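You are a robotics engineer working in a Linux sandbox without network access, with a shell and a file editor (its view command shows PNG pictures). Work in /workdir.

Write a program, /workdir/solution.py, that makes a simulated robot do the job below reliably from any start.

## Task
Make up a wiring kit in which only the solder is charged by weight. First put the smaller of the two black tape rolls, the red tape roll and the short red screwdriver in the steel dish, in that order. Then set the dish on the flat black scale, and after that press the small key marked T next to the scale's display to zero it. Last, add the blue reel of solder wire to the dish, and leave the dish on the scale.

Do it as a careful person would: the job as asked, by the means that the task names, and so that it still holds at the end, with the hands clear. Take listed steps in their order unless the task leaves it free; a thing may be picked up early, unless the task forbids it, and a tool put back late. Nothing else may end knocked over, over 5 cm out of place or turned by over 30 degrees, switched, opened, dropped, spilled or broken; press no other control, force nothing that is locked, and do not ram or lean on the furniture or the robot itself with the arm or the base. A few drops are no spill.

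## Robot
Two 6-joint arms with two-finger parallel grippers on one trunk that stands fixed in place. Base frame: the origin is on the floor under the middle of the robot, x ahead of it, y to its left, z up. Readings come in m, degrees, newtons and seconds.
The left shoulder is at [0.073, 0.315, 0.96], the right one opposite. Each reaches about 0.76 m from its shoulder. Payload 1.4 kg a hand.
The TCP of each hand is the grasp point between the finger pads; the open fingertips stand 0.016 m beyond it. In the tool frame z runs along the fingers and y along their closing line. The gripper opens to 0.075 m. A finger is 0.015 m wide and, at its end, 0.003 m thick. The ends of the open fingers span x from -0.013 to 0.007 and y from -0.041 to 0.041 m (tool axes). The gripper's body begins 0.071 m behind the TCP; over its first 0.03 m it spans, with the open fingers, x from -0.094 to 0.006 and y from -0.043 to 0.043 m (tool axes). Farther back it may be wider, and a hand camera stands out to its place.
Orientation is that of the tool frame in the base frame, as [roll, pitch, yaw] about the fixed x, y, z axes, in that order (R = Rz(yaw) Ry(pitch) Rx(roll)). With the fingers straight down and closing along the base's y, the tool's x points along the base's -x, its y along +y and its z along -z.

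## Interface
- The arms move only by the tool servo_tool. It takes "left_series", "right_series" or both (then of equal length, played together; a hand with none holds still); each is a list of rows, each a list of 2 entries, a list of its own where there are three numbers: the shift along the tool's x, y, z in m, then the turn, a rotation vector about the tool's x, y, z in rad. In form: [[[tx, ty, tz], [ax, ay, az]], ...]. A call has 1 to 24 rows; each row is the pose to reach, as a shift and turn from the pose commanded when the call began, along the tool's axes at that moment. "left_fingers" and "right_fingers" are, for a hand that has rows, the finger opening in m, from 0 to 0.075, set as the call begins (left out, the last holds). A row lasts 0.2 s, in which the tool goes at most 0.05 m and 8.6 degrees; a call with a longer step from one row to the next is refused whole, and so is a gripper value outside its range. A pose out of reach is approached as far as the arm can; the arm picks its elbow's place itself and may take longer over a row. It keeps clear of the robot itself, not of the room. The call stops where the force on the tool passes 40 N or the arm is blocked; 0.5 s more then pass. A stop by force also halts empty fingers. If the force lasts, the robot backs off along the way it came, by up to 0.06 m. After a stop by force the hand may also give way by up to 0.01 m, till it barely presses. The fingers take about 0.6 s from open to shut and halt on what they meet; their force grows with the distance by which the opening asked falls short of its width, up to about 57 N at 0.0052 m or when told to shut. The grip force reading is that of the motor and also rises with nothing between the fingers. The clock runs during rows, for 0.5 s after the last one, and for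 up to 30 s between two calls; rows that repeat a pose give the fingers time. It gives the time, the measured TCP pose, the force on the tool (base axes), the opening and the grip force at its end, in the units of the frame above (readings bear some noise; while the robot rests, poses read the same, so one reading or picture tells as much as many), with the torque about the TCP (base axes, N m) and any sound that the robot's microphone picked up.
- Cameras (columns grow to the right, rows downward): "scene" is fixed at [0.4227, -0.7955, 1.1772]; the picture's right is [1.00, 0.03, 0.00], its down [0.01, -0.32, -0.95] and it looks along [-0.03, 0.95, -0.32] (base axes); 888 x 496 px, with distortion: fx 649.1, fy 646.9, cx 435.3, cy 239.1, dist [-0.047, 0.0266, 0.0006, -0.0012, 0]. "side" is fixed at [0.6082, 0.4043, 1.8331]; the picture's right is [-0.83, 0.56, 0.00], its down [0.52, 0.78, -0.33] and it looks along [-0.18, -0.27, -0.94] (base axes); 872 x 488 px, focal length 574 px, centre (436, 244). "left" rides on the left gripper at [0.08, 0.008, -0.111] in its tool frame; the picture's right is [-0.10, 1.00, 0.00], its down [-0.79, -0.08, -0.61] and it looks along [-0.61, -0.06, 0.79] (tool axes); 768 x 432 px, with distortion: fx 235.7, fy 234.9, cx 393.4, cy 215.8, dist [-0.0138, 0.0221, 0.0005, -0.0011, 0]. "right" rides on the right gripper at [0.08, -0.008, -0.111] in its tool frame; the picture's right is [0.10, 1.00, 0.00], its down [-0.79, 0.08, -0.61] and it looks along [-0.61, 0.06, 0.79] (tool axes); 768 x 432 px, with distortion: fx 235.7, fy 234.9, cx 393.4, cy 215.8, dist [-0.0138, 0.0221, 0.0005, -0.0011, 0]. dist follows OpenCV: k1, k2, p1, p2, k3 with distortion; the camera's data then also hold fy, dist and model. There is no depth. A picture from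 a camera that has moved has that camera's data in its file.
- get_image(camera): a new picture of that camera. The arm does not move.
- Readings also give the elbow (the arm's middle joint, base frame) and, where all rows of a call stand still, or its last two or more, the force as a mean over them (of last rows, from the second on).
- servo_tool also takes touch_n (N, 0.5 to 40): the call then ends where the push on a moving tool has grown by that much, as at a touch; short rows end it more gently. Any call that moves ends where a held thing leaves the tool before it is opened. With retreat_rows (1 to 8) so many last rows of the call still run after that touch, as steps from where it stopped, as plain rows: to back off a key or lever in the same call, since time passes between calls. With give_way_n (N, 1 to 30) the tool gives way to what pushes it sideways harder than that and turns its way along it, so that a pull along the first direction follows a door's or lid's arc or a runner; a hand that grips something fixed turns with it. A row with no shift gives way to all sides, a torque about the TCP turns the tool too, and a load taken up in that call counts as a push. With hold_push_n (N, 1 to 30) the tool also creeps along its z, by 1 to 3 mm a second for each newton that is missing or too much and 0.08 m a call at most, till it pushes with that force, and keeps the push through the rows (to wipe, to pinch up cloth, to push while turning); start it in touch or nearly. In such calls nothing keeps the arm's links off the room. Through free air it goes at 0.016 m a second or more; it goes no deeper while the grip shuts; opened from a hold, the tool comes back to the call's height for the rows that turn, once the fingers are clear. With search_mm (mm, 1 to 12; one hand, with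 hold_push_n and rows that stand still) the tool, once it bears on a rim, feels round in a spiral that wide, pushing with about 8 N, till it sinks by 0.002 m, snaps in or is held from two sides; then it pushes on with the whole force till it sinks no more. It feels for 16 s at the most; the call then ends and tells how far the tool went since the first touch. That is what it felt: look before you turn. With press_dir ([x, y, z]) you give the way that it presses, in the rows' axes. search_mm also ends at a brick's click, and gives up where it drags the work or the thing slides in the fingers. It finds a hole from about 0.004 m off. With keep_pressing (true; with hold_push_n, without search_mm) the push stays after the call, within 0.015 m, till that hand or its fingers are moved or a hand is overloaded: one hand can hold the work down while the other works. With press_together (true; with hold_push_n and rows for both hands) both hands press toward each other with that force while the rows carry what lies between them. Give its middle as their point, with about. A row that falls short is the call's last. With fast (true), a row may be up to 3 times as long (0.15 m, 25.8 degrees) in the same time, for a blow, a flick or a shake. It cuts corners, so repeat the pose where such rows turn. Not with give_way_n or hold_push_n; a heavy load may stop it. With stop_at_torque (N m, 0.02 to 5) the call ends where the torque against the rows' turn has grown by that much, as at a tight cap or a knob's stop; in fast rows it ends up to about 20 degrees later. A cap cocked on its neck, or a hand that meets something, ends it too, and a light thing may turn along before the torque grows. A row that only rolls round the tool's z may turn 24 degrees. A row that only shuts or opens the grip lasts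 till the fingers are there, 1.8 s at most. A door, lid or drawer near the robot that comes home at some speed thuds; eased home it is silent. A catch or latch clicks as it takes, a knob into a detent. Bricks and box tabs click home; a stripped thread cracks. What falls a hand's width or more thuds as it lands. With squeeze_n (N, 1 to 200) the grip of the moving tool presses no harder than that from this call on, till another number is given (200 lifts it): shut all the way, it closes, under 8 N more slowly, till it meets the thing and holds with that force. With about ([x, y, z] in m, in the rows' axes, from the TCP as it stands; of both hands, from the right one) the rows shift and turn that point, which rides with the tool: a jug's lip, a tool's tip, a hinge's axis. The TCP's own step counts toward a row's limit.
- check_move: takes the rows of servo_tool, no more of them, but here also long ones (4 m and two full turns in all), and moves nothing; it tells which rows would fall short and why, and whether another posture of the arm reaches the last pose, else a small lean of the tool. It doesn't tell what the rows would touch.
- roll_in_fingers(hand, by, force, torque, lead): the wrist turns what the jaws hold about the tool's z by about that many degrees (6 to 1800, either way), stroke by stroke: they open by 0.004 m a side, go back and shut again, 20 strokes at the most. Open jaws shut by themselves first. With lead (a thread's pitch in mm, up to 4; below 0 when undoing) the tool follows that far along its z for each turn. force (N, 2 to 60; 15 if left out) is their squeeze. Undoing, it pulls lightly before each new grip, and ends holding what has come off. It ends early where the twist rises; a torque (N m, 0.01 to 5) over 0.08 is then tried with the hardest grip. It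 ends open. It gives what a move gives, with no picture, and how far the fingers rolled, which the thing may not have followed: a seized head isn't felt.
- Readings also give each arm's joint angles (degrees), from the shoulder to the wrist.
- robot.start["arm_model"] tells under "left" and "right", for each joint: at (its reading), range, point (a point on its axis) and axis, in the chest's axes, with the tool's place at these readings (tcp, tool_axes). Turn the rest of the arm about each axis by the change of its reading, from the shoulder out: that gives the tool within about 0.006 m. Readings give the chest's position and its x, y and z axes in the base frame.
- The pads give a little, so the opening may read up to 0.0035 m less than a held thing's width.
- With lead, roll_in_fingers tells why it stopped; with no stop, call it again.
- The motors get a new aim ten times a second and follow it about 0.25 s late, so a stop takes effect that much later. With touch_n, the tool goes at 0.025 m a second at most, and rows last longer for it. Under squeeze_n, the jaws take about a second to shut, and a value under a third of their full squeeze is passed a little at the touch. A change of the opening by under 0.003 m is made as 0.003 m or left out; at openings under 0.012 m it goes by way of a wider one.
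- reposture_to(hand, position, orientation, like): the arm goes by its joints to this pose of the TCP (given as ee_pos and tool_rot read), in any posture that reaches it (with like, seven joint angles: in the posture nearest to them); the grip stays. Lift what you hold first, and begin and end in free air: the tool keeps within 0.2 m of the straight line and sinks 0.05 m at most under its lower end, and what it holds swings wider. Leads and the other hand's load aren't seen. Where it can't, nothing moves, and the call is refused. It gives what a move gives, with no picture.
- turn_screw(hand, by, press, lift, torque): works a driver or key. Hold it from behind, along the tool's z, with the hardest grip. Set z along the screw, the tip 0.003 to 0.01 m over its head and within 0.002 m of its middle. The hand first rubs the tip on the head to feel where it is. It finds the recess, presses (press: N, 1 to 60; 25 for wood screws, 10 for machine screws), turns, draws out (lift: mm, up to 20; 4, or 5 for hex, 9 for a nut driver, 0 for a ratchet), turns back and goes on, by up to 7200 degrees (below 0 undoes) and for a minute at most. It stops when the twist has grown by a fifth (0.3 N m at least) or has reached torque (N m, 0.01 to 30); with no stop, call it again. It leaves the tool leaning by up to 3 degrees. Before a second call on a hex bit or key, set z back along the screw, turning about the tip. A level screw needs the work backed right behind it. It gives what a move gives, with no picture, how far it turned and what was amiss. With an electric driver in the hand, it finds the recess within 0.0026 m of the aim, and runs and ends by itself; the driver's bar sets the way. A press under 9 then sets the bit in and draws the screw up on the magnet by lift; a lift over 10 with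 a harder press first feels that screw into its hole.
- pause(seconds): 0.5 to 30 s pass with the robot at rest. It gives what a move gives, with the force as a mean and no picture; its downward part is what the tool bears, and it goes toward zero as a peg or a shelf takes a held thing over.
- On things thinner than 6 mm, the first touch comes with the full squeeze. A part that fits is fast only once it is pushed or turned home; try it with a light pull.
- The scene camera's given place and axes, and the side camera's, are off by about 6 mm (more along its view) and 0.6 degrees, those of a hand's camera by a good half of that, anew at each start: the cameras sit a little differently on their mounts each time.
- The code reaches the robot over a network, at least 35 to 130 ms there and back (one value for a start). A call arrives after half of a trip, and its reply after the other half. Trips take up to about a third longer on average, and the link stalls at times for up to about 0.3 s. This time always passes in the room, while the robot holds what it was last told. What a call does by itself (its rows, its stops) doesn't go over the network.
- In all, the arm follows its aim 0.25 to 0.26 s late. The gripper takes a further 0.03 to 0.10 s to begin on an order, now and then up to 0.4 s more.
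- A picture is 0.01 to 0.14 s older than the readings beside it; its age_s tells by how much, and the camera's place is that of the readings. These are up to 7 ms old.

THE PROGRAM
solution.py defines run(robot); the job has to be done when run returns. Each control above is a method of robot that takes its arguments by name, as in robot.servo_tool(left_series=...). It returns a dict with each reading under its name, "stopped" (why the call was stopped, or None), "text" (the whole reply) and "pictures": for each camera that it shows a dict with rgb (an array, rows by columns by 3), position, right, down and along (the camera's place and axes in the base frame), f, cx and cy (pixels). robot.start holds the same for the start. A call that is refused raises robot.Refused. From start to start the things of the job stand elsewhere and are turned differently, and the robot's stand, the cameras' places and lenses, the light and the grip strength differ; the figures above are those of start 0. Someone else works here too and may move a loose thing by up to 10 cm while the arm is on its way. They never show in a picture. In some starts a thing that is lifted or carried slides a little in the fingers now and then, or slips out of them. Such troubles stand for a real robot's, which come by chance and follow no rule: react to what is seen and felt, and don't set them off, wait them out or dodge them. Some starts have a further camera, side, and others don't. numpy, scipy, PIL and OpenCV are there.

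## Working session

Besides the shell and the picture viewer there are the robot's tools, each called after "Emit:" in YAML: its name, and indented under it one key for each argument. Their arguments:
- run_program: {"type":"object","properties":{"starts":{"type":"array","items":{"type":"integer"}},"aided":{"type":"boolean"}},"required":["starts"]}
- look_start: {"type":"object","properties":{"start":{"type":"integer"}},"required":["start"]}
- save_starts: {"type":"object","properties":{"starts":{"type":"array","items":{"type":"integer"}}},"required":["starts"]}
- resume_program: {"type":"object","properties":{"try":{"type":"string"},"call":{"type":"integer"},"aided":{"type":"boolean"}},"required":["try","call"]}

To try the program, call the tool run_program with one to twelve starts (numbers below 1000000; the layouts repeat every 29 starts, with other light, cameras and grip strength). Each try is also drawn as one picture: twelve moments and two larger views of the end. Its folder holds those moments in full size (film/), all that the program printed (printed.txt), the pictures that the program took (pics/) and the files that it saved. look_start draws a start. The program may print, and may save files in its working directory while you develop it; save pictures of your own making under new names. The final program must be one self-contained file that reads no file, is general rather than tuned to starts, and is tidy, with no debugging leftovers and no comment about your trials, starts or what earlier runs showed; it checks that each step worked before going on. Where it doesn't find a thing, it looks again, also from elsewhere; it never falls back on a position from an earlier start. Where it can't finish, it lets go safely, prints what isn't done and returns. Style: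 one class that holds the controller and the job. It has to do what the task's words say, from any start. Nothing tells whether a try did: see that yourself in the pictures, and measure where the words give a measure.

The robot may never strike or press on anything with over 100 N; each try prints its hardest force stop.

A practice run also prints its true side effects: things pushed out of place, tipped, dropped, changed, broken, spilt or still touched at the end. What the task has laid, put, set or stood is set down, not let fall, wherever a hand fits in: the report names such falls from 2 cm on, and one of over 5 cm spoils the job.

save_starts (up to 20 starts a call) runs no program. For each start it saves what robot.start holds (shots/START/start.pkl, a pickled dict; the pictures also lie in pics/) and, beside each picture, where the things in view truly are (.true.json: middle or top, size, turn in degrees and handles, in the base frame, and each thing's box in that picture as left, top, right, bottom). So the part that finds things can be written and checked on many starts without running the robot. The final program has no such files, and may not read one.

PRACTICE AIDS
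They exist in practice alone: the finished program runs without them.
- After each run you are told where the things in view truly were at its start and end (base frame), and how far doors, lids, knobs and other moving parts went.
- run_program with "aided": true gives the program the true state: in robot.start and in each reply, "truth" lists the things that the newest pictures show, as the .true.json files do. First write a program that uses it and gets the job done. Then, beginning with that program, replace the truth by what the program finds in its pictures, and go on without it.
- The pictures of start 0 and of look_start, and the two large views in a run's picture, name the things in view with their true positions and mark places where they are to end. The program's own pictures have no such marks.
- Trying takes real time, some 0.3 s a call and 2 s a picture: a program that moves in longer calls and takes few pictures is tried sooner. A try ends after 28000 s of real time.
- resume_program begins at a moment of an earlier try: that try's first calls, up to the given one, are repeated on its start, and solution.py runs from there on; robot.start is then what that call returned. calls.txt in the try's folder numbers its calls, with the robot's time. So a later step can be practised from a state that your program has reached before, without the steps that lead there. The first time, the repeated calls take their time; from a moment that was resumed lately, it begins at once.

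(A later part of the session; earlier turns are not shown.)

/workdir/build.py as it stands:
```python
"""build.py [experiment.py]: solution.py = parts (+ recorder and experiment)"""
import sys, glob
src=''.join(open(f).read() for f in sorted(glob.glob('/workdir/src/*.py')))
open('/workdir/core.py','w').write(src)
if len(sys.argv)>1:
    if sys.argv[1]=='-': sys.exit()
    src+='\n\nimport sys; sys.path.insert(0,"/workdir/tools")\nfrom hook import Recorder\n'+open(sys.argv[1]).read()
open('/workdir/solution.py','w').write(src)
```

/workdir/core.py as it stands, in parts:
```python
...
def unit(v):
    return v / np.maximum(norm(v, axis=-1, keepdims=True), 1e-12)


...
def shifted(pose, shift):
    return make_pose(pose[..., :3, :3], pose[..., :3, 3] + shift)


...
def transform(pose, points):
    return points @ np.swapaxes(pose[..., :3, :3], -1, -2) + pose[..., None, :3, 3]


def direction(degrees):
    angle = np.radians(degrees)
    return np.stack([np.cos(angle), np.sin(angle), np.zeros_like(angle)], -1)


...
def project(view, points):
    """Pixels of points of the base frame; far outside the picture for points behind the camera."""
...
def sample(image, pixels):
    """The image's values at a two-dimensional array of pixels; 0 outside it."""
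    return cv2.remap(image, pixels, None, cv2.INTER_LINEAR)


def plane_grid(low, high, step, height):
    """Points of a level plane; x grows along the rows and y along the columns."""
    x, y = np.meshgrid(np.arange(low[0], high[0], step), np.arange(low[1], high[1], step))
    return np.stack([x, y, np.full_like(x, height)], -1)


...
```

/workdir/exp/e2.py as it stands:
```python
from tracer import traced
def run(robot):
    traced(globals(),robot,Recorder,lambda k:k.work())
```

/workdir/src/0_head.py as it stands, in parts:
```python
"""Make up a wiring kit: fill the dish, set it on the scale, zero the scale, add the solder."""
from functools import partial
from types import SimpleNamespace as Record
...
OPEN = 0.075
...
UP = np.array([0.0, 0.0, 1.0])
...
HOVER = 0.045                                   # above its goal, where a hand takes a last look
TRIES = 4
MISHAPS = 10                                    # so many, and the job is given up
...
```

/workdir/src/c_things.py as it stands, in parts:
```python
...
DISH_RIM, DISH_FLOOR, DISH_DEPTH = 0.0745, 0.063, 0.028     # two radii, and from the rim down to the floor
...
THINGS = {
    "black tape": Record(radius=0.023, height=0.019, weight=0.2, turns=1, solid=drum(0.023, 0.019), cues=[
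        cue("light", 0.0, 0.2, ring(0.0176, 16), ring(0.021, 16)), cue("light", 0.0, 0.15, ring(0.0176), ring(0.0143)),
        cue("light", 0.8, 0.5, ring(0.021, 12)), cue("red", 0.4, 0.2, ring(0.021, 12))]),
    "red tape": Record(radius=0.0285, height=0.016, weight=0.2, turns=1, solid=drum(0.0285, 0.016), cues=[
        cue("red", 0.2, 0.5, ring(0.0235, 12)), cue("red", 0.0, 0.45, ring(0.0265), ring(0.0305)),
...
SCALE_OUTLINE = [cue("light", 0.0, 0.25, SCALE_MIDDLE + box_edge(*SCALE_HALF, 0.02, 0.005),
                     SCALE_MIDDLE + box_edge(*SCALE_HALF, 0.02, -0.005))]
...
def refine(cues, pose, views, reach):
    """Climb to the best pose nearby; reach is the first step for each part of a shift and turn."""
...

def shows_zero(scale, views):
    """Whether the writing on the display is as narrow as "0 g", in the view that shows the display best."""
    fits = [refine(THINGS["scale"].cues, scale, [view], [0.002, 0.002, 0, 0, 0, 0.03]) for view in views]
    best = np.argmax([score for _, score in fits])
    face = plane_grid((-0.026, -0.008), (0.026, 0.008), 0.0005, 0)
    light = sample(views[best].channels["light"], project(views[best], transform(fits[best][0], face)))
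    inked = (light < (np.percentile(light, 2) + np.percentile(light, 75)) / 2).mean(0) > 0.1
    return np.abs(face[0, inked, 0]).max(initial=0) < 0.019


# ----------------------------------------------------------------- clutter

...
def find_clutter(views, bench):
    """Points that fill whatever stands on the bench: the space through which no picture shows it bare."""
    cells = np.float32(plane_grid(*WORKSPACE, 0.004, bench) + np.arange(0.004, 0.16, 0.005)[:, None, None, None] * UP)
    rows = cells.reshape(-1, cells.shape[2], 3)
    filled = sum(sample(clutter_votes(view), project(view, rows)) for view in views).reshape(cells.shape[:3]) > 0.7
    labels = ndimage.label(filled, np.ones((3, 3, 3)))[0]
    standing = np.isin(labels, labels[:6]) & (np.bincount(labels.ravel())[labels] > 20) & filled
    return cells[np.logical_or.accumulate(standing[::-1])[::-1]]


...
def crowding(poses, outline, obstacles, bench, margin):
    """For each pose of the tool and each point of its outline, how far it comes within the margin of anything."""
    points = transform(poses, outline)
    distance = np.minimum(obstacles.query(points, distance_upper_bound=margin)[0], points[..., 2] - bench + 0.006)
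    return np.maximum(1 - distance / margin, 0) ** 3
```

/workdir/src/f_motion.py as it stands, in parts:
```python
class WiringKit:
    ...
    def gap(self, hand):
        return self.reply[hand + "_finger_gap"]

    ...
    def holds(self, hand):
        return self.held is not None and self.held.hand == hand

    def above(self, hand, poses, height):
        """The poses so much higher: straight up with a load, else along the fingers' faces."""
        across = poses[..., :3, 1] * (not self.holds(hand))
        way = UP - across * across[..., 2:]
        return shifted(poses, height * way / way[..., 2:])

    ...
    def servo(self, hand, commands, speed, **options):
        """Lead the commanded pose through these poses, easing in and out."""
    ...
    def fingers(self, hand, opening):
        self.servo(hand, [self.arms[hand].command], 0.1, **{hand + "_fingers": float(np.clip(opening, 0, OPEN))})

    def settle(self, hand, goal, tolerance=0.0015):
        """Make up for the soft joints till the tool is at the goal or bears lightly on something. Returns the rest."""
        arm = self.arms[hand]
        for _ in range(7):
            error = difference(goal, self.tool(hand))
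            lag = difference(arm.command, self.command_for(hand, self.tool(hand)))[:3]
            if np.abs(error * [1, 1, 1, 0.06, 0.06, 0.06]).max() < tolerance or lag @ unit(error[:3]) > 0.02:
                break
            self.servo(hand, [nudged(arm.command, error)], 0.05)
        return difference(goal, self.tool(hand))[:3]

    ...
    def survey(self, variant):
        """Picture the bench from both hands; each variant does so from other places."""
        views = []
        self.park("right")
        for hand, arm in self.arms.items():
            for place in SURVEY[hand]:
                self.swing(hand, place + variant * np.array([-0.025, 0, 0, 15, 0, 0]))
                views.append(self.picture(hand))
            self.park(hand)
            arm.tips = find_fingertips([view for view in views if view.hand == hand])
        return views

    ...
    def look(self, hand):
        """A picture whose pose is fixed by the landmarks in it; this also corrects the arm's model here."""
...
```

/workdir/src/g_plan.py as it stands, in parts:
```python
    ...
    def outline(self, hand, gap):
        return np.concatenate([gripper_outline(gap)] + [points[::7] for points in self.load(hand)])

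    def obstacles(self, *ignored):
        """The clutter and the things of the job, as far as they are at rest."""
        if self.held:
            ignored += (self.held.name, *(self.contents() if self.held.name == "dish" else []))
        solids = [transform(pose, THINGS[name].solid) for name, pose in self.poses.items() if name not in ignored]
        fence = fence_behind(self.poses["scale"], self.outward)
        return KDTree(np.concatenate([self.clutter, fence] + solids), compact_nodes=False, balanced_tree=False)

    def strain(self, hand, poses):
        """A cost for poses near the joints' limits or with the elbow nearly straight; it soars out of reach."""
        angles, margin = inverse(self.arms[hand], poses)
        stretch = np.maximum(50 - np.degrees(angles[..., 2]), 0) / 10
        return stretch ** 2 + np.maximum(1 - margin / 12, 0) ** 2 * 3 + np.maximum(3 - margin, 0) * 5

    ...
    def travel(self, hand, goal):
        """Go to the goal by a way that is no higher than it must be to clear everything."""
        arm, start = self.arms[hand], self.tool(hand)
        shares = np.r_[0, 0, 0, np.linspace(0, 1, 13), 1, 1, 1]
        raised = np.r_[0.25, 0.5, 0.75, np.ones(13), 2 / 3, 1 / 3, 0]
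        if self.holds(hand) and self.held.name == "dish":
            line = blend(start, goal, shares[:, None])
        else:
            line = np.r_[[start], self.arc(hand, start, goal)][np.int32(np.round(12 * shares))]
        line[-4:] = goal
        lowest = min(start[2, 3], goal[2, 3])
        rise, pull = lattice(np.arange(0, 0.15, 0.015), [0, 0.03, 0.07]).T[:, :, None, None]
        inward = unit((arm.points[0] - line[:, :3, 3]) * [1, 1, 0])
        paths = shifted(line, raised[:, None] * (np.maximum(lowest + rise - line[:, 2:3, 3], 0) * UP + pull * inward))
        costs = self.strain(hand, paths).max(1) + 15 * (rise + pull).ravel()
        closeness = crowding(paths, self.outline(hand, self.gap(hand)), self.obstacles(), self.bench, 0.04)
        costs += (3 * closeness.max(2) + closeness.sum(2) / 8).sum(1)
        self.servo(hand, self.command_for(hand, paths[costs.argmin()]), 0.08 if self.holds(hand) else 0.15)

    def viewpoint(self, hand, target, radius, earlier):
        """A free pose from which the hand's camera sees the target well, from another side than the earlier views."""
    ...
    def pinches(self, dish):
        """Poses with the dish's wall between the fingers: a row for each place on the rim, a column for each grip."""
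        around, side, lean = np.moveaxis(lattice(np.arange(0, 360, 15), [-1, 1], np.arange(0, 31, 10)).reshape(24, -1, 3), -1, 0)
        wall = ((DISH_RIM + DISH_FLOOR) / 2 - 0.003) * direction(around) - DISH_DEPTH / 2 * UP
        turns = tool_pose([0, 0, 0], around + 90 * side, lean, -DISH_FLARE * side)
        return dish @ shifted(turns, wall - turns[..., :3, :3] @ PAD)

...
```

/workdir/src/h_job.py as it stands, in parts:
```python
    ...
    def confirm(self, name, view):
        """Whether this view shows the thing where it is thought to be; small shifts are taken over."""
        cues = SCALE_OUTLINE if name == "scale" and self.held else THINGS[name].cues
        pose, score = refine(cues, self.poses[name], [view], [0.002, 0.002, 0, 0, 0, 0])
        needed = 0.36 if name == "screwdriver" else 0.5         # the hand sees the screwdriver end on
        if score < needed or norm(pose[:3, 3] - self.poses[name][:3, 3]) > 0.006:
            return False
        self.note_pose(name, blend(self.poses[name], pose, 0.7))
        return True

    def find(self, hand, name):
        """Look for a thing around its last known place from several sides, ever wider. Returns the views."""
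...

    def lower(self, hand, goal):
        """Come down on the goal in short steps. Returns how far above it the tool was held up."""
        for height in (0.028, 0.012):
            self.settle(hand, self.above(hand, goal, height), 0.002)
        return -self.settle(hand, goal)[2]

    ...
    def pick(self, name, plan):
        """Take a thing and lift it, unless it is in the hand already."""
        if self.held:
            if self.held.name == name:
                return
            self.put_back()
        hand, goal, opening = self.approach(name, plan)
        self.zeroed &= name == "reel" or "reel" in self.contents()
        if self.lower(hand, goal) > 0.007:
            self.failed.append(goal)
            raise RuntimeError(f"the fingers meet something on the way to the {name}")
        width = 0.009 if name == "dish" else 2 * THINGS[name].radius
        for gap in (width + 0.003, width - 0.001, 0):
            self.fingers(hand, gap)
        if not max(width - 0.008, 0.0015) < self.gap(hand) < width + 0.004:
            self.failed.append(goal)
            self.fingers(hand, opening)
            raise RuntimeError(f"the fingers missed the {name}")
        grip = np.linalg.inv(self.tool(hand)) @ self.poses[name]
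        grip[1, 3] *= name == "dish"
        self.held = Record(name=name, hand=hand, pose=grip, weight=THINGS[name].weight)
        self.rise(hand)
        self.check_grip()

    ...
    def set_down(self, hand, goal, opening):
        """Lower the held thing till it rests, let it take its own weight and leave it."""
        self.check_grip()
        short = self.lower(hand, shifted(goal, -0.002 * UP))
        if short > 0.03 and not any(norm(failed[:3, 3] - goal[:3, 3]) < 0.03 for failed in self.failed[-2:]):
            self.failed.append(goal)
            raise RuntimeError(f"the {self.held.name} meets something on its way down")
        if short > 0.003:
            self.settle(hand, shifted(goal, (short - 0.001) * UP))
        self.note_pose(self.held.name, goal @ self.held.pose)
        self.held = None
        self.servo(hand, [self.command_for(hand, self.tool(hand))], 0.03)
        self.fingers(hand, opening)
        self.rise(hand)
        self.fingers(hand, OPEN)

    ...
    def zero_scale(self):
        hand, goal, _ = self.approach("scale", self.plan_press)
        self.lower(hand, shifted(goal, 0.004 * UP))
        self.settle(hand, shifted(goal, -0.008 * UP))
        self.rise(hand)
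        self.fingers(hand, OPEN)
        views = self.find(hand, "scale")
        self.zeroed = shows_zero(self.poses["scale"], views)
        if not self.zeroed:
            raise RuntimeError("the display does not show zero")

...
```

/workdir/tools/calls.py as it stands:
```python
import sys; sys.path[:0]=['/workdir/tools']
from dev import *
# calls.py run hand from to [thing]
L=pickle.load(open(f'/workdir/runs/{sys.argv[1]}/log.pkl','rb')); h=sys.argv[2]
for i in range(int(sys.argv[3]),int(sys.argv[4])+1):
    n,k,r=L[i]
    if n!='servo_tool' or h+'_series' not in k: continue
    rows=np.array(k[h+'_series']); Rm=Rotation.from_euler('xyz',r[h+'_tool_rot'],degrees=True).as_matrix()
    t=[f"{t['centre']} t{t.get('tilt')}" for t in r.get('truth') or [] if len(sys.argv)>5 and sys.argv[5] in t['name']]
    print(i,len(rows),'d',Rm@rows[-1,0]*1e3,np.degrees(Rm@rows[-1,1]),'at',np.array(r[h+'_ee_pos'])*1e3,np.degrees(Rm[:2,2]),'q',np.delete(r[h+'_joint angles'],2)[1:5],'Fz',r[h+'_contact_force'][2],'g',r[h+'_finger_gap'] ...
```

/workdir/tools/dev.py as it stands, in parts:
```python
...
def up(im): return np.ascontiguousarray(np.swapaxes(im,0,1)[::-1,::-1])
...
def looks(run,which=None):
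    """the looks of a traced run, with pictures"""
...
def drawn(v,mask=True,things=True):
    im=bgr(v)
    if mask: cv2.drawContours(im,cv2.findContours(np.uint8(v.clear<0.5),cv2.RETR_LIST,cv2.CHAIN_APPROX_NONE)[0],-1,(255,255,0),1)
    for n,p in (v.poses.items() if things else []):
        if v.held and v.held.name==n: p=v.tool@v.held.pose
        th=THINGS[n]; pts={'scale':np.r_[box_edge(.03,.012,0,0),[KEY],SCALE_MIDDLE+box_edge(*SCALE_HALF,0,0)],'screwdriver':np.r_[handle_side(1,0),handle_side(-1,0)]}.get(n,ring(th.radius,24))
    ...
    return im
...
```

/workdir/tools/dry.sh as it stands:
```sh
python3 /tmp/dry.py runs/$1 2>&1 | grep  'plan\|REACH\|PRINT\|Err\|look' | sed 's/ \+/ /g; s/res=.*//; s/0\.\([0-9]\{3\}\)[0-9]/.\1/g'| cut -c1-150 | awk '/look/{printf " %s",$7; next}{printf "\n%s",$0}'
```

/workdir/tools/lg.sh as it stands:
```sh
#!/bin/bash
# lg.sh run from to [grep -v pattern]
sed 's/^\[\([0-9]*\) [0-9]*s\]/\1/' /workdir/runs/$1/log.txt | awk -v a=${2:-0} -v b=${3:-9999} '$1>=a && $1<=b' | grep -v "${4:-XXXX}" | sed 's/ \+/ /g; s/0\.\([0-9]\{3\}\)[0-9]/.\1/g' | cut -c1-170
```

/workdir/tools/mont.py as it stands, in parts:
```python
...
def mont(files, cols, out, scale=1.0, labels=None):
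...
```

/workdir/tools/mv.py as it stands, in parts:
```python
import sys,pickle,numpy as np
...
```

```bash
cd /workdir && bash tools/lg.sh 015_start35 60 400 'settle\|fingers\|travel\|viewpoint\|search' | head -120
```

```text
62 >approach dish 
62 plan_release <(36, 4, 4)> -> left (.466,.310,.790 h-0 lean8 tilt0) .056 
65 look left -> #1 s4 q3=88 res=[-1.3 -1. -0.2 0. 0.1 -0.1]
65 refine dish [.433,.317,.798 y0 t0,-3] 0.82 shift [-0.1 -0.1 0. ]
65 confirm dish -> True 
65 >set_down left (.466,.310,.790 h-0 lean8 tilt0) .056
71 lower left (.466,.310,.788 h-0 lean8 tilt0) -> .001 
75 >inspect_dish left <1>
75 >find left dish
77 look left -> #2 s24 q3=87 res=[ 0.3 1.2 0.1 -0.1 -0.2 0.1]
79 look left -> #3 s40 q3=63 res=[ 0.2 0.1 -0.1 -0. 0. 0.2]
79 find left dish -> <2> [.434,.319,.798 y0 t0,-3]
79 >put_in_dish red tape
79 >pick red tape 
79 >approach red tape 
79 plan_grasp red tape -> left (.559,.288,.772 h-60 lean24 tilt0) .075 
83 look left -> #4 s11 q3=68 res=[-0.1 -1.5 -0.5 0. 0.1 0. ]
83 refine red tape [.560,.287,.767 y0 t0,0] 0.87 shift [-1.7 3.2 0. ]
83 confirm red tape -> True 
89 lower left (.558,.291,.772 h-60 lean24 tilt0) -> .003 
93 >approach dish 
93 plan_release <(36, 4, 4)> -> left (.428,.354,.795 h-80 lean24 tilt-2) .067 
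96 look left -> #5 s4 q3=105 res=[-0.4 -1.6 0.6 -0. -0. -0.1]
96 refine dish [.434,.318,.798 y0 t0,-3] 0.66 shift [ 0.8 -1.4 0. ]
96 confirm dish -> True 
96 >set_down left (.428,.353,.795 h-80 lean24 tilt-2) .067
103 lower left (.428,.353,.793 h-80 lean24 tilt-2) -> .001 
107 >inspect_dish left <1>
107 >find left dish
109 look left -> #6 s37 q3=64 res=[-0.3 0.7 0.4 0. 0. 0.1]
111 look left -> #7 s19 q3=117 res=[-1.1 -0.5 -1.1 0. 0. 0. ]
111 find left dish -> <2> [.434,.319,.798 y0 t0,-3]
111 >put_in_dish screwdriver
111 >pick screwdriver 
111 >approach screwdriver 
111 plan_grasp screwdriver -> left (.705,.286,.778 h13 lean42 tilt9) .047 
116 look left -> #8 s4 q3=48 res=[ 0.3 -0.7 -1.5 -0.1 0. -0. ]
116 refine screwdriver [.710,.286,.767 y8 t0,0] 0.41 shift [1.1 0.3 0. ]
116 confirm screwdriver -> True 
126 lower left (.706,.286,.778 h13 lean42 tilt9) -> .002 
130 >approach dish 
130 plan_release <(6, 4, 4)> -> left (.427,.356,.812 h-33 lean42 tilt9) .036 
134 look left -> #9 s2 q3=119 res=[-0.5 -1.8 0.1 -0.1 0. -0.2]
134 refine dish [.435,.314,.798 y0 t0,-3] 0.57 shift [ 1.3 -5.5 0. ]
134 confirm dish -> True 
134 >set_down left (.428,.353,.812 h-33 lean42 tilt9) .036
139 lower left (.428,.353,.810 h-33 lean42 tilt9) -> .005 
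150 >inspect_dish left <1>
150 >find left dish
152 look left -> #10 s31 q3=63 res=[ 0.5 0.3 -0.2 -0.1 0. 0.2]
154 look left -> #11 s15 q3=117 res=[-1.4 -0.1 -0.8 0. 0.1 -0.1]
154 find left dish -> <2> [.434,.319,.798 y0 t0,-3]
154 >move_dish 
154 >pick dish 
154 >approach dish 
154 plan_pinch -> left (.366,.313,.790 h89 lean33 tilt17) .030 
158 look left -> #12 s0 q3=144 res=[0. 0. 0. 0. 0. 0.]
158 refine dish [.435,.317,.798 y0 t0,-3] 0.51 shift [ 1.5 -1.4 0. ]
158 confirm dish -> True 
165 lower left (.367,.312,.790 h89 lean33 tilt17) -> -.000 
169 >approach scale 
169 plan_release <(6, 36, 4, 4)> scale -> left (.494,-.134,.804 h9 lean33 tilt15) .015 
173 look left -> #13 s1 q3=50 res=[-0.9 1.2 -0.5 0. 0.1 0.1]
173 refine ? [.416,-.196,.773 y-100 t0,0] 0.81 shift [-4.9 5.5 0. ]
173 confirm scale -> False 
173 >find left scale
175 look left -> #14 s15 q3=51 res=[-1. 1.5 -2.5 0.2 0.1 -0. ]
177 look left -> #15 s23 q3=50 res=[-1.7 0.1 -2. 0.2 0. -0.3]
177 find left scale -> <2> [.421,-.201,.773 y-100 t0,0]
177 plan_release <(6, 36, 4, 4)> scale -> left (.493,-.133,.804 h9 lean33 tilt15) .015 
181 look left -> #16 s1 q3=49 res=[-0.7 -0.1 -1.3 -0.1 0.1 0. ]
181 refine ? [.419,-.198,.773 y-100 t0,0] 0.81 shift [-1.5 3.1 0. ]
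181 confirm scale -> True 
181 >set_down left (.492,-.131,.804 h9 lean33 tilt15) .030
191 lower left (.492,-.131,.802 h9 lean33 tilt15) -> .007 
198 >inspect_dish left <3>
198 >find left dish
200 look left -> #17 s13 q3=56 res=[-1. -2. -0.5 -0.1 0. -0.1]
203 look left -> #18 s5 q3=45 res=[ 0.3 0.1 -0.1 0. -0. 0. ]
203 find left dish -> <2> [.510,-.201,.816 y-80 t-3,-1]
203 >zero_scale 
203 >approach scale 
203 plan_press -> right (.410,-.254,.792 h-105 lean0 tilt0) 0 
208 look right -> #19 s4 q3=111 res=[ 0.6 -0.8 0.5 -0.1 -0. 0. ]
208 refine scale [.420,-.202,.773 y-100 t0,0] 0.90 shift [ 0.8 -2.5 0. ]
208 confirm scale -> True 
211 lower right (.411,-.256,.796 h-105 lean0 tilt0) -> -.000 
216 >find right scale
218 look right -> #20 s22 q3=80 res=[ 1.2 -0.7 1.1 -0. -0.2 -0.2]
220 look right -> #21 s5 q3=93 res=[ 0.5 -2.6 -1. -0.2 -0. -0.1]
220 find right scale -> <2> [.421,-.202,.773 y-100 t0,0]
220 refine scale [.421,-.202,.773 y-100 t0,0] 0.89 shift [0.1 0.1 0. ]
220 refine scale [.422,-.202,.773 y-101 t0,0] 0.43 shift [ 1.2 -0.6 0. ]
220 >put_in_dish reel
220 >pick reel 
220 >approach reel 
220 plan_grasp reel -> right (.388,.022,.772 h-70 lean0 tilt0) .072 
225 look right -> #22 s10 q3=78 res=[ 1.3 1.1 0. 0.1 -0.1 0.1]
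225 refine reel [.389,.020,.780 y78 t0,0] 0.94 shift [0.3 0. 0. ]
225 confirm reel -> True 
228 lower right (.388,.022,.772 h-70 lean0 tilt0) -> -.000 
230 pick RAISED the right arm was stopped: stopped in row 1 (right hand): the held thing left the tool; the commanded pose is now the measured one
230 put_in_dish RAISED the right arm was stopped: stopped in row 1 (right hand): the held thing left the tool; the commanded pose is now the measured one
230 PRINT Mishap: the right arm was stopped: stopped in row 1 (right hand): the held thing left the tool; the commanded pose is now the measured one
230 >recover 
232 >put_in_dish reel
232 >pick reel 
232 >approach reel 
232 plan_grasp reel -> right (.388,.022,.772 h-70 lean0 tilt0) .072 
236 look right -> #23 s10 q3=80 res=[ 1.4 2.3 -0.5 0.1 -0.1 0.1]
236 refine reel [.389,.020,.780 y78 t0,0] 0.93 shift [-0.5 -0.2 0. ]
236 confirm reel -> True 
239 lower right (.388,.022,.772 h-70 lean0 tilt0) -> -.001 
243 >approach dish 
243 plan_release <(36, 4, 4)> -> right (.494,-.169,.806 h-58 lean-0 tilt-0) .062 
247 look right -> #24 s16 q3=66 res=[ 1.6 1.2 1.1 0.1 -0.2 0. ]
247 refine dish [.509,-.202,.816 y-80 t-3,-1] 0.62 shift [-2.1 2. 0. ]
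247 confirm dish -> True 
247 >set_down right (.492,-.167,.806 h-58 lean-0 tilt-0) .062
252 lower right (.492,-.167,.804 h-58 lean-0 tilt-0) -> .015 
```

```bash
cd /workdir && for d in runs/015*; do grep -m1 -E "^\[[0-9]+ [0-9]+s\] +dish " $d/log.txt; grep -m1 "take_stock" $d/log.txt; done | paste - - | cut -c1-150; python3 tools/mv.py 015_start35 3 black | tail -22
```

```text
[45 236s]    dish [0.4111,0.3283,0.7998 y0 t1,-2]	[45 236s] take_stock  ->  bench 0.7537
[45 242s]    dish [0.3665,0.2294,0.7991 y0 t-0,-1]	[45 242s] take_stock  ->  bench 0.7557
[45 207s]    dish [0.3470,0.2829,0.8088 y0 t1,-2]	[45 207s] take_stock  ->  bench 0.7653
[45 238s]    dish [0.4337,0.3179,0.7982 y0 t0,-3]	[45 238s] take_stock  ->  bench 0.7545
[45 241s]    dish [0.4344,0.2671,0.8000 y-0 t-0,-2]	[45 241s] take_stock  ->  bench 0.7562
[45 236s]    dish [0.4057,0.2779,0.7974 y0 t-0,1]	[45 236s] take_stock  ->  bench 0.7558
[45 243s]    dish [0.4200,0.2320,0.8041 y0 t-0,-2]	[45 243s] take_stock  ->  bench 0.7609
[45 234s]    dish [0.4143,0.2732,0.8027 y-0 t0,-3]	[45 234s] take_stock  ->  bench 0.7578
65->66 black [  3.   3. -14.] [464. 319. 817.] tilt 1
66->67 black [-7. -1. -8.] [457. 318. 809.] tilt 0
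67->68 black [1. 0. 3.] [458. 318. 812.] tilt 0
68->69 black [ 7.  2. -8.] [465. 320. 804.] tilt 1
69->70 black [-7. -1. -9.] [458. 319. 795.] tilt 0
70->71 black [ 2.  0. -8.] [460. 319. 787.] tilt 0
167->168 black [ -7. -11.   1.] [453. 308. 788.] tilt 4
168->169 black [-25.   1.  36.] [428. 309. 824.] tilt 3
169->170 black [-50. -88. 130.] [378. 221. 954.] tilt 2
170->171 black [  55. -292.    4.] [433. -71. 958.] tilt 2
171->172 black [  59. -133. -115.] [ 492. -204.  843.] tilt 2
173->174 black [-169.  -79.   31.] [ 323. -283.  874.] tilt 2
175->176 black [  2. 109.  38.] [ 325. -174.  912.] tilt 3
177->178 black [ 74. -26. -30.] [ 399. -200.  882.] tilt 2
178->179 black [ 96.  -7. -32.] [ 495. -207.  850.] tilt 2
179->180 black [ 0.  1. -6.] [ 495. -206.  844.] tilt 2
181->182 black [ -3.   5. -23.] [ 492. -201.  821.] tilt 2
182->183 black [ 2. -2. -8.] [ 494. -203.  813.] tilt 2
183->184 black [-2.  1. -9.] [ 492. -202.  804.] tilt 2
189->190 black [ 3. -3.  0.] [ 495. -205.  804.] tilt 2
195->196 black [ 0.  1. -3.] [ 495. -204.  801.] tilt 0
253->254 black [ 0. -4.  0.] [ 495. -208.  801.] tilt 0
```

```bash
cd /workdir && python3 tools/calls.py 015_start35 left 158 172 "parts dish" | cut -c1-220; python3 tools/calls.py 015_start35 left 181 198 "parts dish" | cut -c1-220
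```

```text
159 3 d [  5.2  -0.4 -16.1] [ 0.2 -0.2  0. ] at [347.9 322.  819.3] [15.5 32.3] q [  4.7 144.3  17.7 126.7] Fz 1.8 g 0.0304 [0.424, 0.327, 0.783] t2  
160 1 d [-0.5  0.1 -2.6] [ 0.   0.5 -0.1] at [347.6 322.3 817. ] [15.4 32.3] q [  5.2 144.3  17.4 126.7] Fz 2.1 g 0.0304 [0.424, 0.327, 0.783] t2  
161 3 d [  5.6  -0.4 -16.2] [-0.   0.3  0. ] at [352.  321.9 801.1] [15.1 32.4] q [  9.5 144.3  13.3 126.7] Fz 1.2 g 0.0304 [0.424, 0.327, 0.783] t2  
162 2 d [  5.5   0.  -11.8] [-0.1 -0.1  0.1] at [354.2 323.1 787.9] [14.7 32.5] q [ 13.2 144.2  10.1 126.7] Fz 1.7 g 0.0304 [0.424, 0.327, 0.783] t2  
163 1 d [ 3.4 -1.2  1.9] [-0.2 -0.6 -0. ] at [359.2 321.6 789.5] [15.1 32.4] q [ 13.4 143.6  10.  126.7] Fz -0.2 g 0.0304 [0.424, 0.327, 0.783] t2  
164 1 d [-1.5  0.4  0.2] [-0.1 -0.  -0. ] at [359.2 321.9 789.5] [15.2 32.4] q [ 13.4 143.6   9.9 126.7] Fz -0.6 g 0.0304 [0.424, 0.327, 0.783] t2  
165 1 d [-1.5  0.1  0.2] [-0.1  0.1 -0.1] at [359.  321.5 789.1] [15.1 32.2] q [ 13.4 143.6   9.9 126.4] Fz -0.5 g 0.0304 [0.424, 0.327, 0.783] t2  
166 1 d [0. 0. 0.] [0. 0. 0.] at [359.  321.6 789.1] [15.1 32.2] q [ 13.4 143.6   9.9 126.4] Fz -1.2 g 0.0122 [0.424, 0.327, 0.783] t2  
167 1 d [0. 0. 0.] [0. 0. 0.] at [359.  321.7 789.1] [15.1 32.2] q [ 13.4 143.6   9.9 126.4] Fz -0.9 g 0.0087 [0.424, 0.327, 0.783] t2  
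168 1 d [0. 0. 0.] [0. 0. 0.] at [352.1 321.7 786.1] [13.9 31.9] q [ 13.4 143.9  11.2 125.8] Fz 0.4 g 0.0038 [0.419, 0.326, 0.784] t4  
169 12 d [17.8  1.5 58.8] [ 0.5 -3.7  0.9] at [348.8 324.1 831. ] [13.1 32.3] q [  4.3 140.1  24.9 126.2] Fz -8.1 g 0.0034 [0.416, 0.327, 0.82] t3  
170 21 d [-48.4 -58.7 133.9] [ -1.1   0.9 -14.8] at [307.4 256.9 961.4] [20.6 27.9] q [-16.5 125.5  62.  126.3] Fz -5.5 g 0.0034 [0.372, 0.241, 0.95] t2  
171 20 d [-133.  -245.7    7.2] [ -5.2   3.1 -50. ] at [414.8  11.9 965.4] [33.7  1.3] q [ 19.4  89.   44.4 114.7] Fz -4.2 g 0.0034 [0.444, -0.053, 0.954] t2  
172 20 d [  36.5 -138.7 -123.1] [ -1.3   0.7 -15.1] at [ 496.9 -118.7  854.2] [32.8 -7.7] q [ 59.1  49.6  39.8 108.2] Fz -3.7 g 0.0034 [0.508, -0.19, 0.84] t2  
182 3 d [ -3.9   4.3 -20.2] [ 0.4 -0.2 -0.4] at [ 496.8 -116.4  832.8] [32.7 -7.9] q [ 59.3  54.1  35.  107.9] Fz -2.6 g 0.0034 [0.508, -0.187, 0.818] t2  
183 2 d [ -0.2  -0.7 -15.4] [-0.3 -0.3 -0.1] at [ 498.5 -118.5  822.9] [33.3 -8.5] q [ 59.6  56.2  31.5 107.9] Fz -1.5 g 0.0034 [0.51, -0.189, 0.81] t2  
184 1 d [-1.2  0.7 -5.3] [ 0.5  0.4 -0.1] at [ 497.4 -116.8  815.3] [32.8 -8. ] q [ 60.5  55.9  31.7 107.9] Fz -1.8 g 0.0034 [0.508, -0.188, 0.801] t2  
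185 1 d [ 0.4 -1.7  2.1] [-0.2 -0.1 -0.1] at [ 497.4 -119.7  815.5] [32.9 -8.2] q [ 60.8  55.2  31.9 108. ] Fz -3.0 g 0.0034 [0.509, -0.189, 0.801] t2  
186 1 d [0.5 1.1 2.2] [-0.1 -0.   0.1] at [ 498.4 -118.2  815.5] [32.9 -8.1] q [ 60.8  55.3  31.8 108. ] Fz -2.7 g 0.0034 [0.509, -0.189, 0.801] t2  
187 1 d [-0.5 -0.3  2.1] [-0.1  0.  -0. ] at [ 497.9 -118.5  815.3] [32.9 -8. ] q [ 60.8  55.3  31.9 108. ] Fz -3.9 g 0.0034 [0.509, -0.189, 0.801] t2  
188 1 d [ 0.  -0.1  2.3] [-0.1 -0.   0. ] at [ 497.7 -119.   815.7] [32.9 -8. ] q [ 60.8  55.3  31.9 108. ] Fz -5.0 g 0.0034 [0.509, -0.189, 0.801] t2  
189 2 d [ -0.6   1.6 -10. ] [-0.1 -0.   0. ] at [ 499.4 -118.1  814. ] [33.1 -8.2] q [ 60.8  55.8  31.  107.9] Fz 1.0 g 0.0034 [0.51, -0.19, 0.8] t2  
190 2 d [-2.2  0.5 -8.3] [ 0.1  0.2 -0.1] at [ 499.3 -119.7  813.4] [33.5 -8.6] q [ 60.4  57.   29.4 108. ] Fz 0.2 g 0.0034 [0.511, -0.191, 0.8] t2  
191 2 d [-2.   2.  -7.6] [ 0.7  0.7 -0.1] at [ 499.2 -120.   812.5] [33.6 -8.7] q [ 60.4  57.3  29.1 108. ] Fz 0.6 g 0.0034 [0.511, -0.191, 0.801] t2  
192 1 d [-1.4  1.6  1.2] [0.6 0.8 0. ] at [ 499.9 -119.5  812.7] [33.4 -8.5] q [ 60.9  56.2  30.1 107.9] Fz -0.2 g 0.0034 [0.511, -0.191, 0.8] t2  
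193 1 d [-2.1  1.1  1. ] [ 0.5  0.5 -0. ] at [ 499.2 -120.3  813. ] [33.3 -8.6] q [ 60.8  56.2  30.2 107.9] Fz -1.3 g 0.0034 [0.511, -0.191, 0.8] t2  
194 1 d [-1.4  1.9  0.7] [0.5 0.5 0.1] at [ 499.2 -119.8  812.8] [33.2 -8.4] q [ 60.9  56.2  30.4 108. ] Fz -1.6 g 0.0034 [0.512, -0.191, 0.801] t2  
195 4 d [ -4.9  10.3 -12.6] [ 2.7  1.1 -0.3] at [ 499.3 -118.3  812.4] [33.1 -8.2] q [ 60.9  55.9  30.8 108. ] Fz 0.2 g 0.0034 [0.511, -0.19, 0.8] t2  
196 1 d [0. 0. 0.] [0. 0. 0.] at [ 498.7 -118.9  812.7] [33.2 -8.2] q [ 60.8  56.   30.8 108.1] Fz 0.2 g 0.0304 [0.511, -0.191, 0.799] t0  
197 9 d [-3.5 16.8 49.5] [ 0.6  0.1 -0.4] at [ 495.5 -103.8  854.6] [33.1 -8. ] q [ 54.5  58.4  34.8 107.7] Fz -1.1 g 0.0304 [0.511, -0.191, 0.799] t0  
198 1 d [0. 0. 0.] [0. 0. 0.] at [ 494.8 -104.3  854. ] [33.  -7.9] q [ 54.6  58.3  34.8 107.8] Fz 0.0 g 0.0749 [0.511, -0.191, 0.799] t0  
```

```bash
cd /workdir && python3 - <<'EOF'
import re
def sub(f,a,b):
    s=open(f).read(); assert s.count(a)==1,(f,a,s.count(a)); open(f,'w').write(s.replace(a,b))
# clutter
sub('src/c_things.py','''    standing = np.isin(labels, labels[:6]) & (np.bincount(labels.ravel())[labels] > 20) & filled
    return cells[np.logical_or.accumulate(standing[::-1])[::-1]]''','''    sizes = np.bincount(labels.ravel())[labels] * filled
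    real = sizes > np.where(np.isin(labels, labels[:6]), 20, 400)       # a small speck must stand on the bench
    return cells[np.logical_or.accumulate(real[::-1])[::-1]]''')
# display
s=open('src/c_things.py').read()
i,j=s.index('def shows_zero'),s.index('# ----------------------------------------------------------------- clutter')
s=s[:i]+'''def shows_zero(scale, view):
    """Whether the writing on the display is as narrow as "0 g": ink beside its middle, none toward its ends."""
    pose, score = refine(THINGS["scale"].cues, scale, [view], [0.002, 0.002, 0, 0, 0, 0.03])
    face = plane_grid((-0.027, -0.0075), (0.027, 0.0075), 0.0005, 0)
    light = sample(view.channels["light"], project(view, transform(pose, face)))
    ink = cv2.morphologyEx(light, cv2.MORPH_BLACKHAT, np.ones((1, 11))).mean(0)
    middle, ends = ([ink[np.abs(face[0, :, 0] - side * place) < half].mean() for side in (-1, 1)]
                    for place, half in ((0.009, 0.005), (0.022, 0.004)))
    return score > 0.5 and min(middle) > 0.04 and max(ends) < 0.2 * min(middle)


'''+s[j:]
open('src/c_things.py','w').write(s)
sub('src/h_job.py','''        views = self.find(hand, "scale")
        self.zeroed = shows_zero(self.poses["scale"], views)
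        if not self.zeroed:
            raise RuntimeError("the display does not show zero")''','''        views = []
        while not self.zeroed:
            if len(views) == 3:
                raise RuntimeError("the display does not show zero")
            self.travel(hand, self.viewpoint(hand, self.poses["scale"][:3, 3], 0.03, views))
            views.append(self.look(hand))
            self.zeroed = shows_zero(self.poses["scale"], views[-1])''')
# fingers
sub('src/f_motion.py','''        self.servo(hand, [self.arms[hand].command], 0.1, **{hand + "_fingers": float(np.clip(opening, 0, OPEN))})''',
'''        """Set the opening. Closing jaws can end the call early; the gap tells how it went."""
        with suppress(RuntimeError):
            self.servo(hand, [self.arms[hand].command], 0.1, **{hand + "_fingers": float(np.clip(opening, 0, OPEN))})''')
sub('src/0_head.py','from functools import partial','from contextlib import suppress\nfrom functools import partial')
# gentler
sub('src/f_motion.py','def settle(self, hand, goal, tolerance=0.0015):','def settle(self, hand, goal, tolerance=0.0015, push=FIRM):')
sub('src/f_motion.py','lag @ unit(error[:3]) > 0.02:','lag @ unit(error[:3]) > push:')
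sub('src/0_head.py','TRIES = 4','GENTLE, FIRM = 0.012, 0.02                      # how far the command may lead a tool that bears on something\nTRIES = 4')
sub('src/h_job.py','''    def lower(self, hand, goal):
        """Come down on the goal in short steps. Returns how far above it the tool was held up."""
        for height in (0.028, 0.012):
            self.settle(hand, self.above(hand, goal, height), 0.002)
        return -self.settle(hand, goal)[2]''','''    def lower(self, hand, goal, push):
        """Come down on the goal in short steps. Returns how far above it the tool was held up."""
        for height in (0.028, 0.012):
            self.settle(hand, self.above(hand, goal, height), 0.002, push)
        return -self.settle(hand, goal, push=push)[2]''')
sub('src/h_job.py','if self.lower(hand, goal) > 0.007:','if self.lower(hand, goal, FIRM) > 0.007:')
sub('src/h_job.py','short = self.lower(hand, shifted(goal, -0.002 * UP))','short = self.lower(hand, shifted(goal, -0.002 * UP), FIRM if self.held.name == "dish" else GENTLE)')
sub('src/h_job.py','''        if short > 0.003:
            self.settle(hand, shifted(goal, (short - 0.001) * UP))
''','')
sub('src/h_job.py','self.lower(hand, shifted(goal, 0.004 * UP))','self.lower(hand, shifted(goal, 0.004 * UP), FIRM)')
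# deeper pinch
sub('src/g_plan.py','''        wall = ((DISH_RIM + DISH_FLOOR) / 2 - 0.003) * direction(around) - DISH_DEPTH / 2 * UP
''','''        depth = 0.019 - 0.006 * np.sin(np.radians(lean[..., None]))
        wall = (np.interp(depth, [0, DISH_DEPTH], [DISH_RIM, DISH_FLOOR]) - 0.003) * direction(around) - depth * UP
''')
# travel
sub('src/g_plan.py','''        costs = self.strain(hand, paths).max(1) + 15 * (rise + pull).ravel()
        closeness = crowding(paths, self.outline(hand, self.gap(hand)), self.obstacles(), self.bench, 0.04)''','''        margin, detour = (0.04, 15) if self.holds(hand) else (0.055, 8)     # a load is carried low
        costs = self.strain(hand, paths).max(1) + detour * (rise + pull).ravel()
        closeness = crowding(paths, self.outline(hand, self.gap(hand)), self.obstacles(), self.bench, margin)''')
EOF
python3 build.py - && cat > /tmp/t1.py <<'EOF'
import sys; sys.path[:0]=['/workdir/tools']
from dev import *
# confirm statistics: score in place vs displaced
rng=np.random.default_rng(0)
for d in sorted(glob.glob('/workdir/runs/015*')):
    run=os.path.basename(d); log=open(d+'/log.txt').read().splitlines(); last=None; out=[]
    for l in log:
        if ' look ' in l: last=int(l.split('#')[1].split()[0])
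        if ' confirm dish' in l or ' confirm scale' in l:
            name=l.split('confirm ')[1].split(' ')[0]; v=looks(run,[last])[0]
            if name=='scale' and not v.held: continue
            cues=SCALE_OUTLINE if name=='scale' else THINGS[name].cues
            r=[.003,.003,0,0,0,0] if name=='scale' else [.002,.002,0,0,0,0]
            p,s=refine(cues,v.poses[name],[v],r)
            off=[refine(cues,shifted(v.poses[name],m*direction(a)),[v],r)[1] for m in (.02,.05) for a in np.arange(0,360.,60)]
            out.append(f"{name[0]}{'+'+v.held.name[:3] if v.held else ''} {s:.2f}/{norm(p[:3,3]-v.poses[name][:3,3])*1e3:.0f} ({max(off[:6]):.2f},{max(off[6:]):.2f})")
    print(run[9:],' | '.join(out))
EOF
python3 /tmp/t1.py
```

```text
0 d+bla 0.64/1 (0.37,0.38) | d+red 0.78/2 (0.44,0.39) | d+scr 0.63/3 (0.41,0.38) | d 0.62/2 (0.42,0.37) | d 0.32/4 (0.35,0.33) | d 0.30/3 (0.37,0.36) | d 0.31/3 (0.33,0.35) | d 0.31/3 (0.37,0.33) | d 0.31/3 (0.37,0.37) | d 0.32/4 (0.37,0.34) | d 0.31/3 (0.34,0.35)
3 d+bla 0.76/0 (0.39,0.38) | d+red 0.63/3 (0.40,0.38) | d+scr 0.62/0 (0.42,0.39) | d 0.62/6 (0.46,0.41) | d 0.56/3 (0.44,0.39) | s+dis 0.37/1 (0.44,0.26) | s+dis 0.86/3 (0.64,0.51) | d+ree 0.81/2 (0.42,0.40)
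34 d+bla 0.57/0 (0.41,0.34) | d+red 0.62/2 (0.38,0.34) | d+scr 0.62/3 (0.44,0.39) | d 0.53/3 (0.48,0.39) | s+dis 0.62/5 (0.60,0.35) | d+ree 0.60/2 (0.45,0.42)
35 d+bla 0.82/0 (0.33,0.33) | d+red 0.66/2 (0.40,0.39) | d+scr 0.57/6 (0.49,0.38) | d 0.51/2 (0.42,0.36) | s+dis 0.81/7 (0.79,0.79) | s+dis 0.81/4 (0.81,0.83) | d+ree 0.62/3 (0.43,0.42)
41 d+bla 0.84/0 (0.39,0.38) | d+red 0.69/0 (0.43,0.39) | d+scr 0.62/1 (0.39,0.41) | d 0.55/2 (0.45,0.41) | s+dis 0.81/7 (0.78,0.36) | s+dis 0.67/2 (0.57,0.60)
46 d+bla 0.74/4 (0.39,0.36) | d+red 0.61/2 (0.41,0.37) | d+scr 0.54/5 (0.41,0.40) | d 0.49/5 (0.41,0.40) | d 0.41/7 (0.36,0.38) | s+dis 0.70/5 (0.61,0.64) | d+ree 0.69/4 (0.40,0.46)
47 d+bla 0.78/1 (0.38,0.33) | d+red 0.66/2 (0.41,0.37) | d+scr 0.60/2 (0.41,0.38) | d 0.46/2 (0.38,0.37) | d 0.48/4 (0.41,0.42) | d 0.49/3 (0.41,0.38) | d 0.50/3 (0.41,0.37) | s+dis 0.43/5 (0.39,0.27) | s+dis 0.84/4 (0.64,0.47) | d+ree 0.66/2 (0.43,0.42)
52 d+bla 0.69/1 (0.36,0.35) | d+red 0.69/1 (0.38,0.38) | d+scr 0.59/3 (0.40,0.37) | d 0.46/2 (0.47,0.42) | d 0.47/2 (0.42,0.33) | s+dis 0.81/5 (0.72,0.77) | d+ree 0.69/4 (0.41,0.38)
```

```bash
cd /workdir && cat > /tmp/t2.py <<'EOF'
import sys; sys.path[:0]=['/workdir/tools']
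from dev import *
ims=[];lab=[]
for run,which in [('015_start52','d'),('015_start47','d'),('015_start46','d'),('015_start35','s'),('015_start47','s'),('015_start3','s')]:
    log=open(f'/workdir/runs/{run}/log.txt').read().splitlines(); last=None; on=False
    for l in log:
        if '>move_dish' in l: on=True
        if ' look ' in l: last=int(l.split('#')[1].split()[0])
        if on and (' confirm dish' if which=='d' else ' confirm scale') in l:
            ims.append(drawn(looks(run,[last])[0])); lab.append(run+which); break
mont(ims,2,'/workdir/view/a.png',0.85,lab)
EOF
python3 /tmp/t2.py
```

```text
(no output)
```

View /workdir/view/a.png

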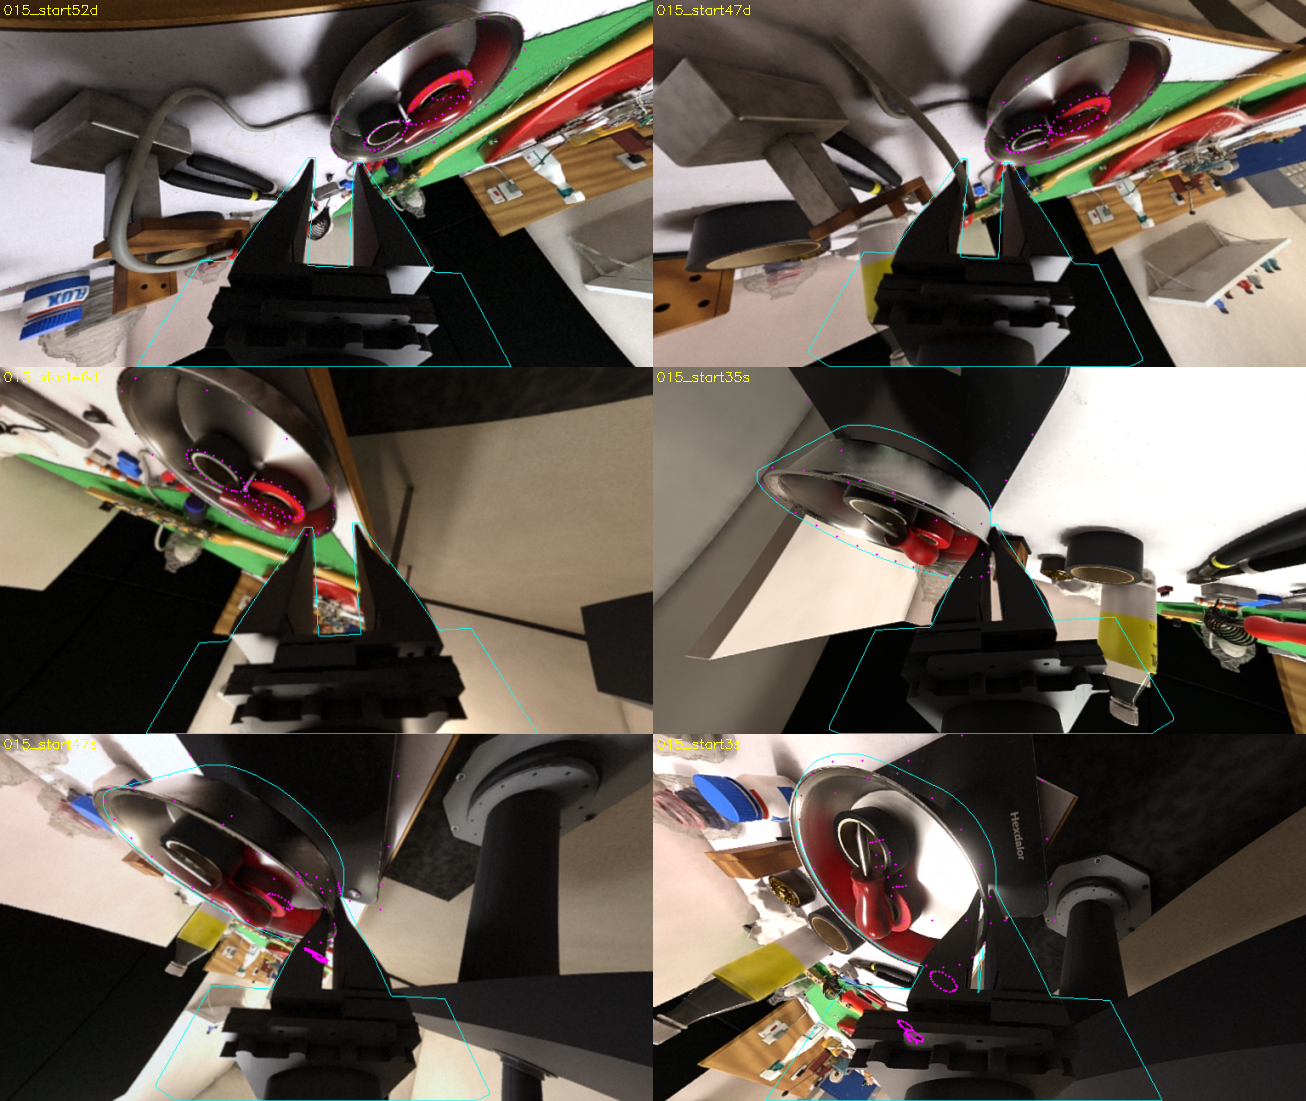

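```bash
cd /workdir && python3 - <<'EOF'
def sub(f,a,b):
    s=open(f).read(); assert s.count(a)==1,(f,a,s.count(a)); open(f,'w').write(s.replace(a,b))
sub('src/h_job.py','''        cues = SCALE_OUTLINE if name == "scale" and self.held else THINGS[name].cues
        pose, score = refine(cues, self.poses[name], [view], [0.002, 0.002, 0, 0, 0, 0])
        needed = 0.36 if name == "screwdriver" else 0.5         # the hand sees the screwdriver end on
''','''        if name == "scale" and self.held:                       # the dish hides all but an edge or two
            return refine(SCALE_OUTLINE, self.poses[name], [view], [0.003, 0.003, 0, 0, 0, 0])[1] > 0.35
        pose, score = refine(THINGS[name].cues, self.poses[name], [view], [0.002, 0.002, 0, 0, 0, 0])
        needed = 0.5 if self.held else {"screwdriver": 0.36, "dish": 0.45}.get(name, 0.5)      # seen at a flat angle
''')
EOF
python3 build.py - && python3 /tmp/disp_check.py 2>/dev/null; cp tools/dry.py /tmp/dry.py; time bash tools/dry.sh 015_start47 | cut -c1-170; python3 build.py exp/e2.py
```

```text
26s plan_grasp black tape -> left (.537,.214,.796 h40 lean8 tilt0) .066  q3=52
26s plan_release <(36, 4, 4)> -> left (.451,.220,.796 h-10 lean8 tilt0) .057  q3=89 q3=74 q3=87
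27s plan_grasp red tape -> left (.545,.207,.781 h-60 lean16 tilt0) .075  q3=62
27s plan_release <(36, 4, 4)> -> left (.421,.267,.797 h-90 lean16 tilt0) .068  q3=104 q3=86 q3=74
28s plan_grasp screwdriver -> left (.696,.211,.782 h10 lean39 tilt9) .047  q3=41
28s plan_release <(6, 4, 4)> -> left (.419,.269,.816 h-60 lean39 tilt9) .038  q3=108 q3=92 q3=101
29s plan_pinch -> right (.431,.165,.792 h15 lean31 tilt-18) .030  q3=69
29s plan_release <(6, 36, 4, 4)> scale -> right (.433,-.374,.813 h-25 lean31 tilt-18) .020  q3=126 q3=103 q3=85
30s plan_press -> right (.389,-.230,.800 h120 lean0 tilt-0) 0  q3=114 q3=100
30s plan_grasp reel -> right (.520,-.097,.779 h-80 lean8 tilt0) .072  q3=48
31s plan_release <(36, 4, 4)> -> right (.433,-.325,.816 h6 lean8 tilt-0) .063  q3=95 q3=94 q3=85
31s PRINT The wiring kit is made up.
real	0m33.493s
user	0m41.021s
sys	0m0.559s
```

```bash
cd /workdir && cat > /tmp/t3.py <<'EOF'
import sys; sys.path[:0]=['/workdir/tools']
from dev import *
for d in sorted(glob.glob('/workdir/runs/015*')):
    run=os.path.basename(d); log=open(d+'/log.txt').read().splitlines(); z=False; out=[]; n=0
    for l in log:
        if '>zero_scale' in l and not z: z=True; n=0
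        if z and ' look ' in l and n<3:
            v=looks(run,[int(l.split('#')[1].split()[0])])[0]; out.append(bool(shows_zero(v.poses['scale'],v))); n+=1
    print(run,out)
EOF
python3 /tmp/t3.py
```

```text
015_start0 []
015_start3 [False, True, True]
015_start34 [False, True, True]
015_start35 [False, True, False]
015_start41 [False, True, False]
015_start46 [False, True, True]
015_start47 [False, True, True]
015_start52 [False, True, True]
```

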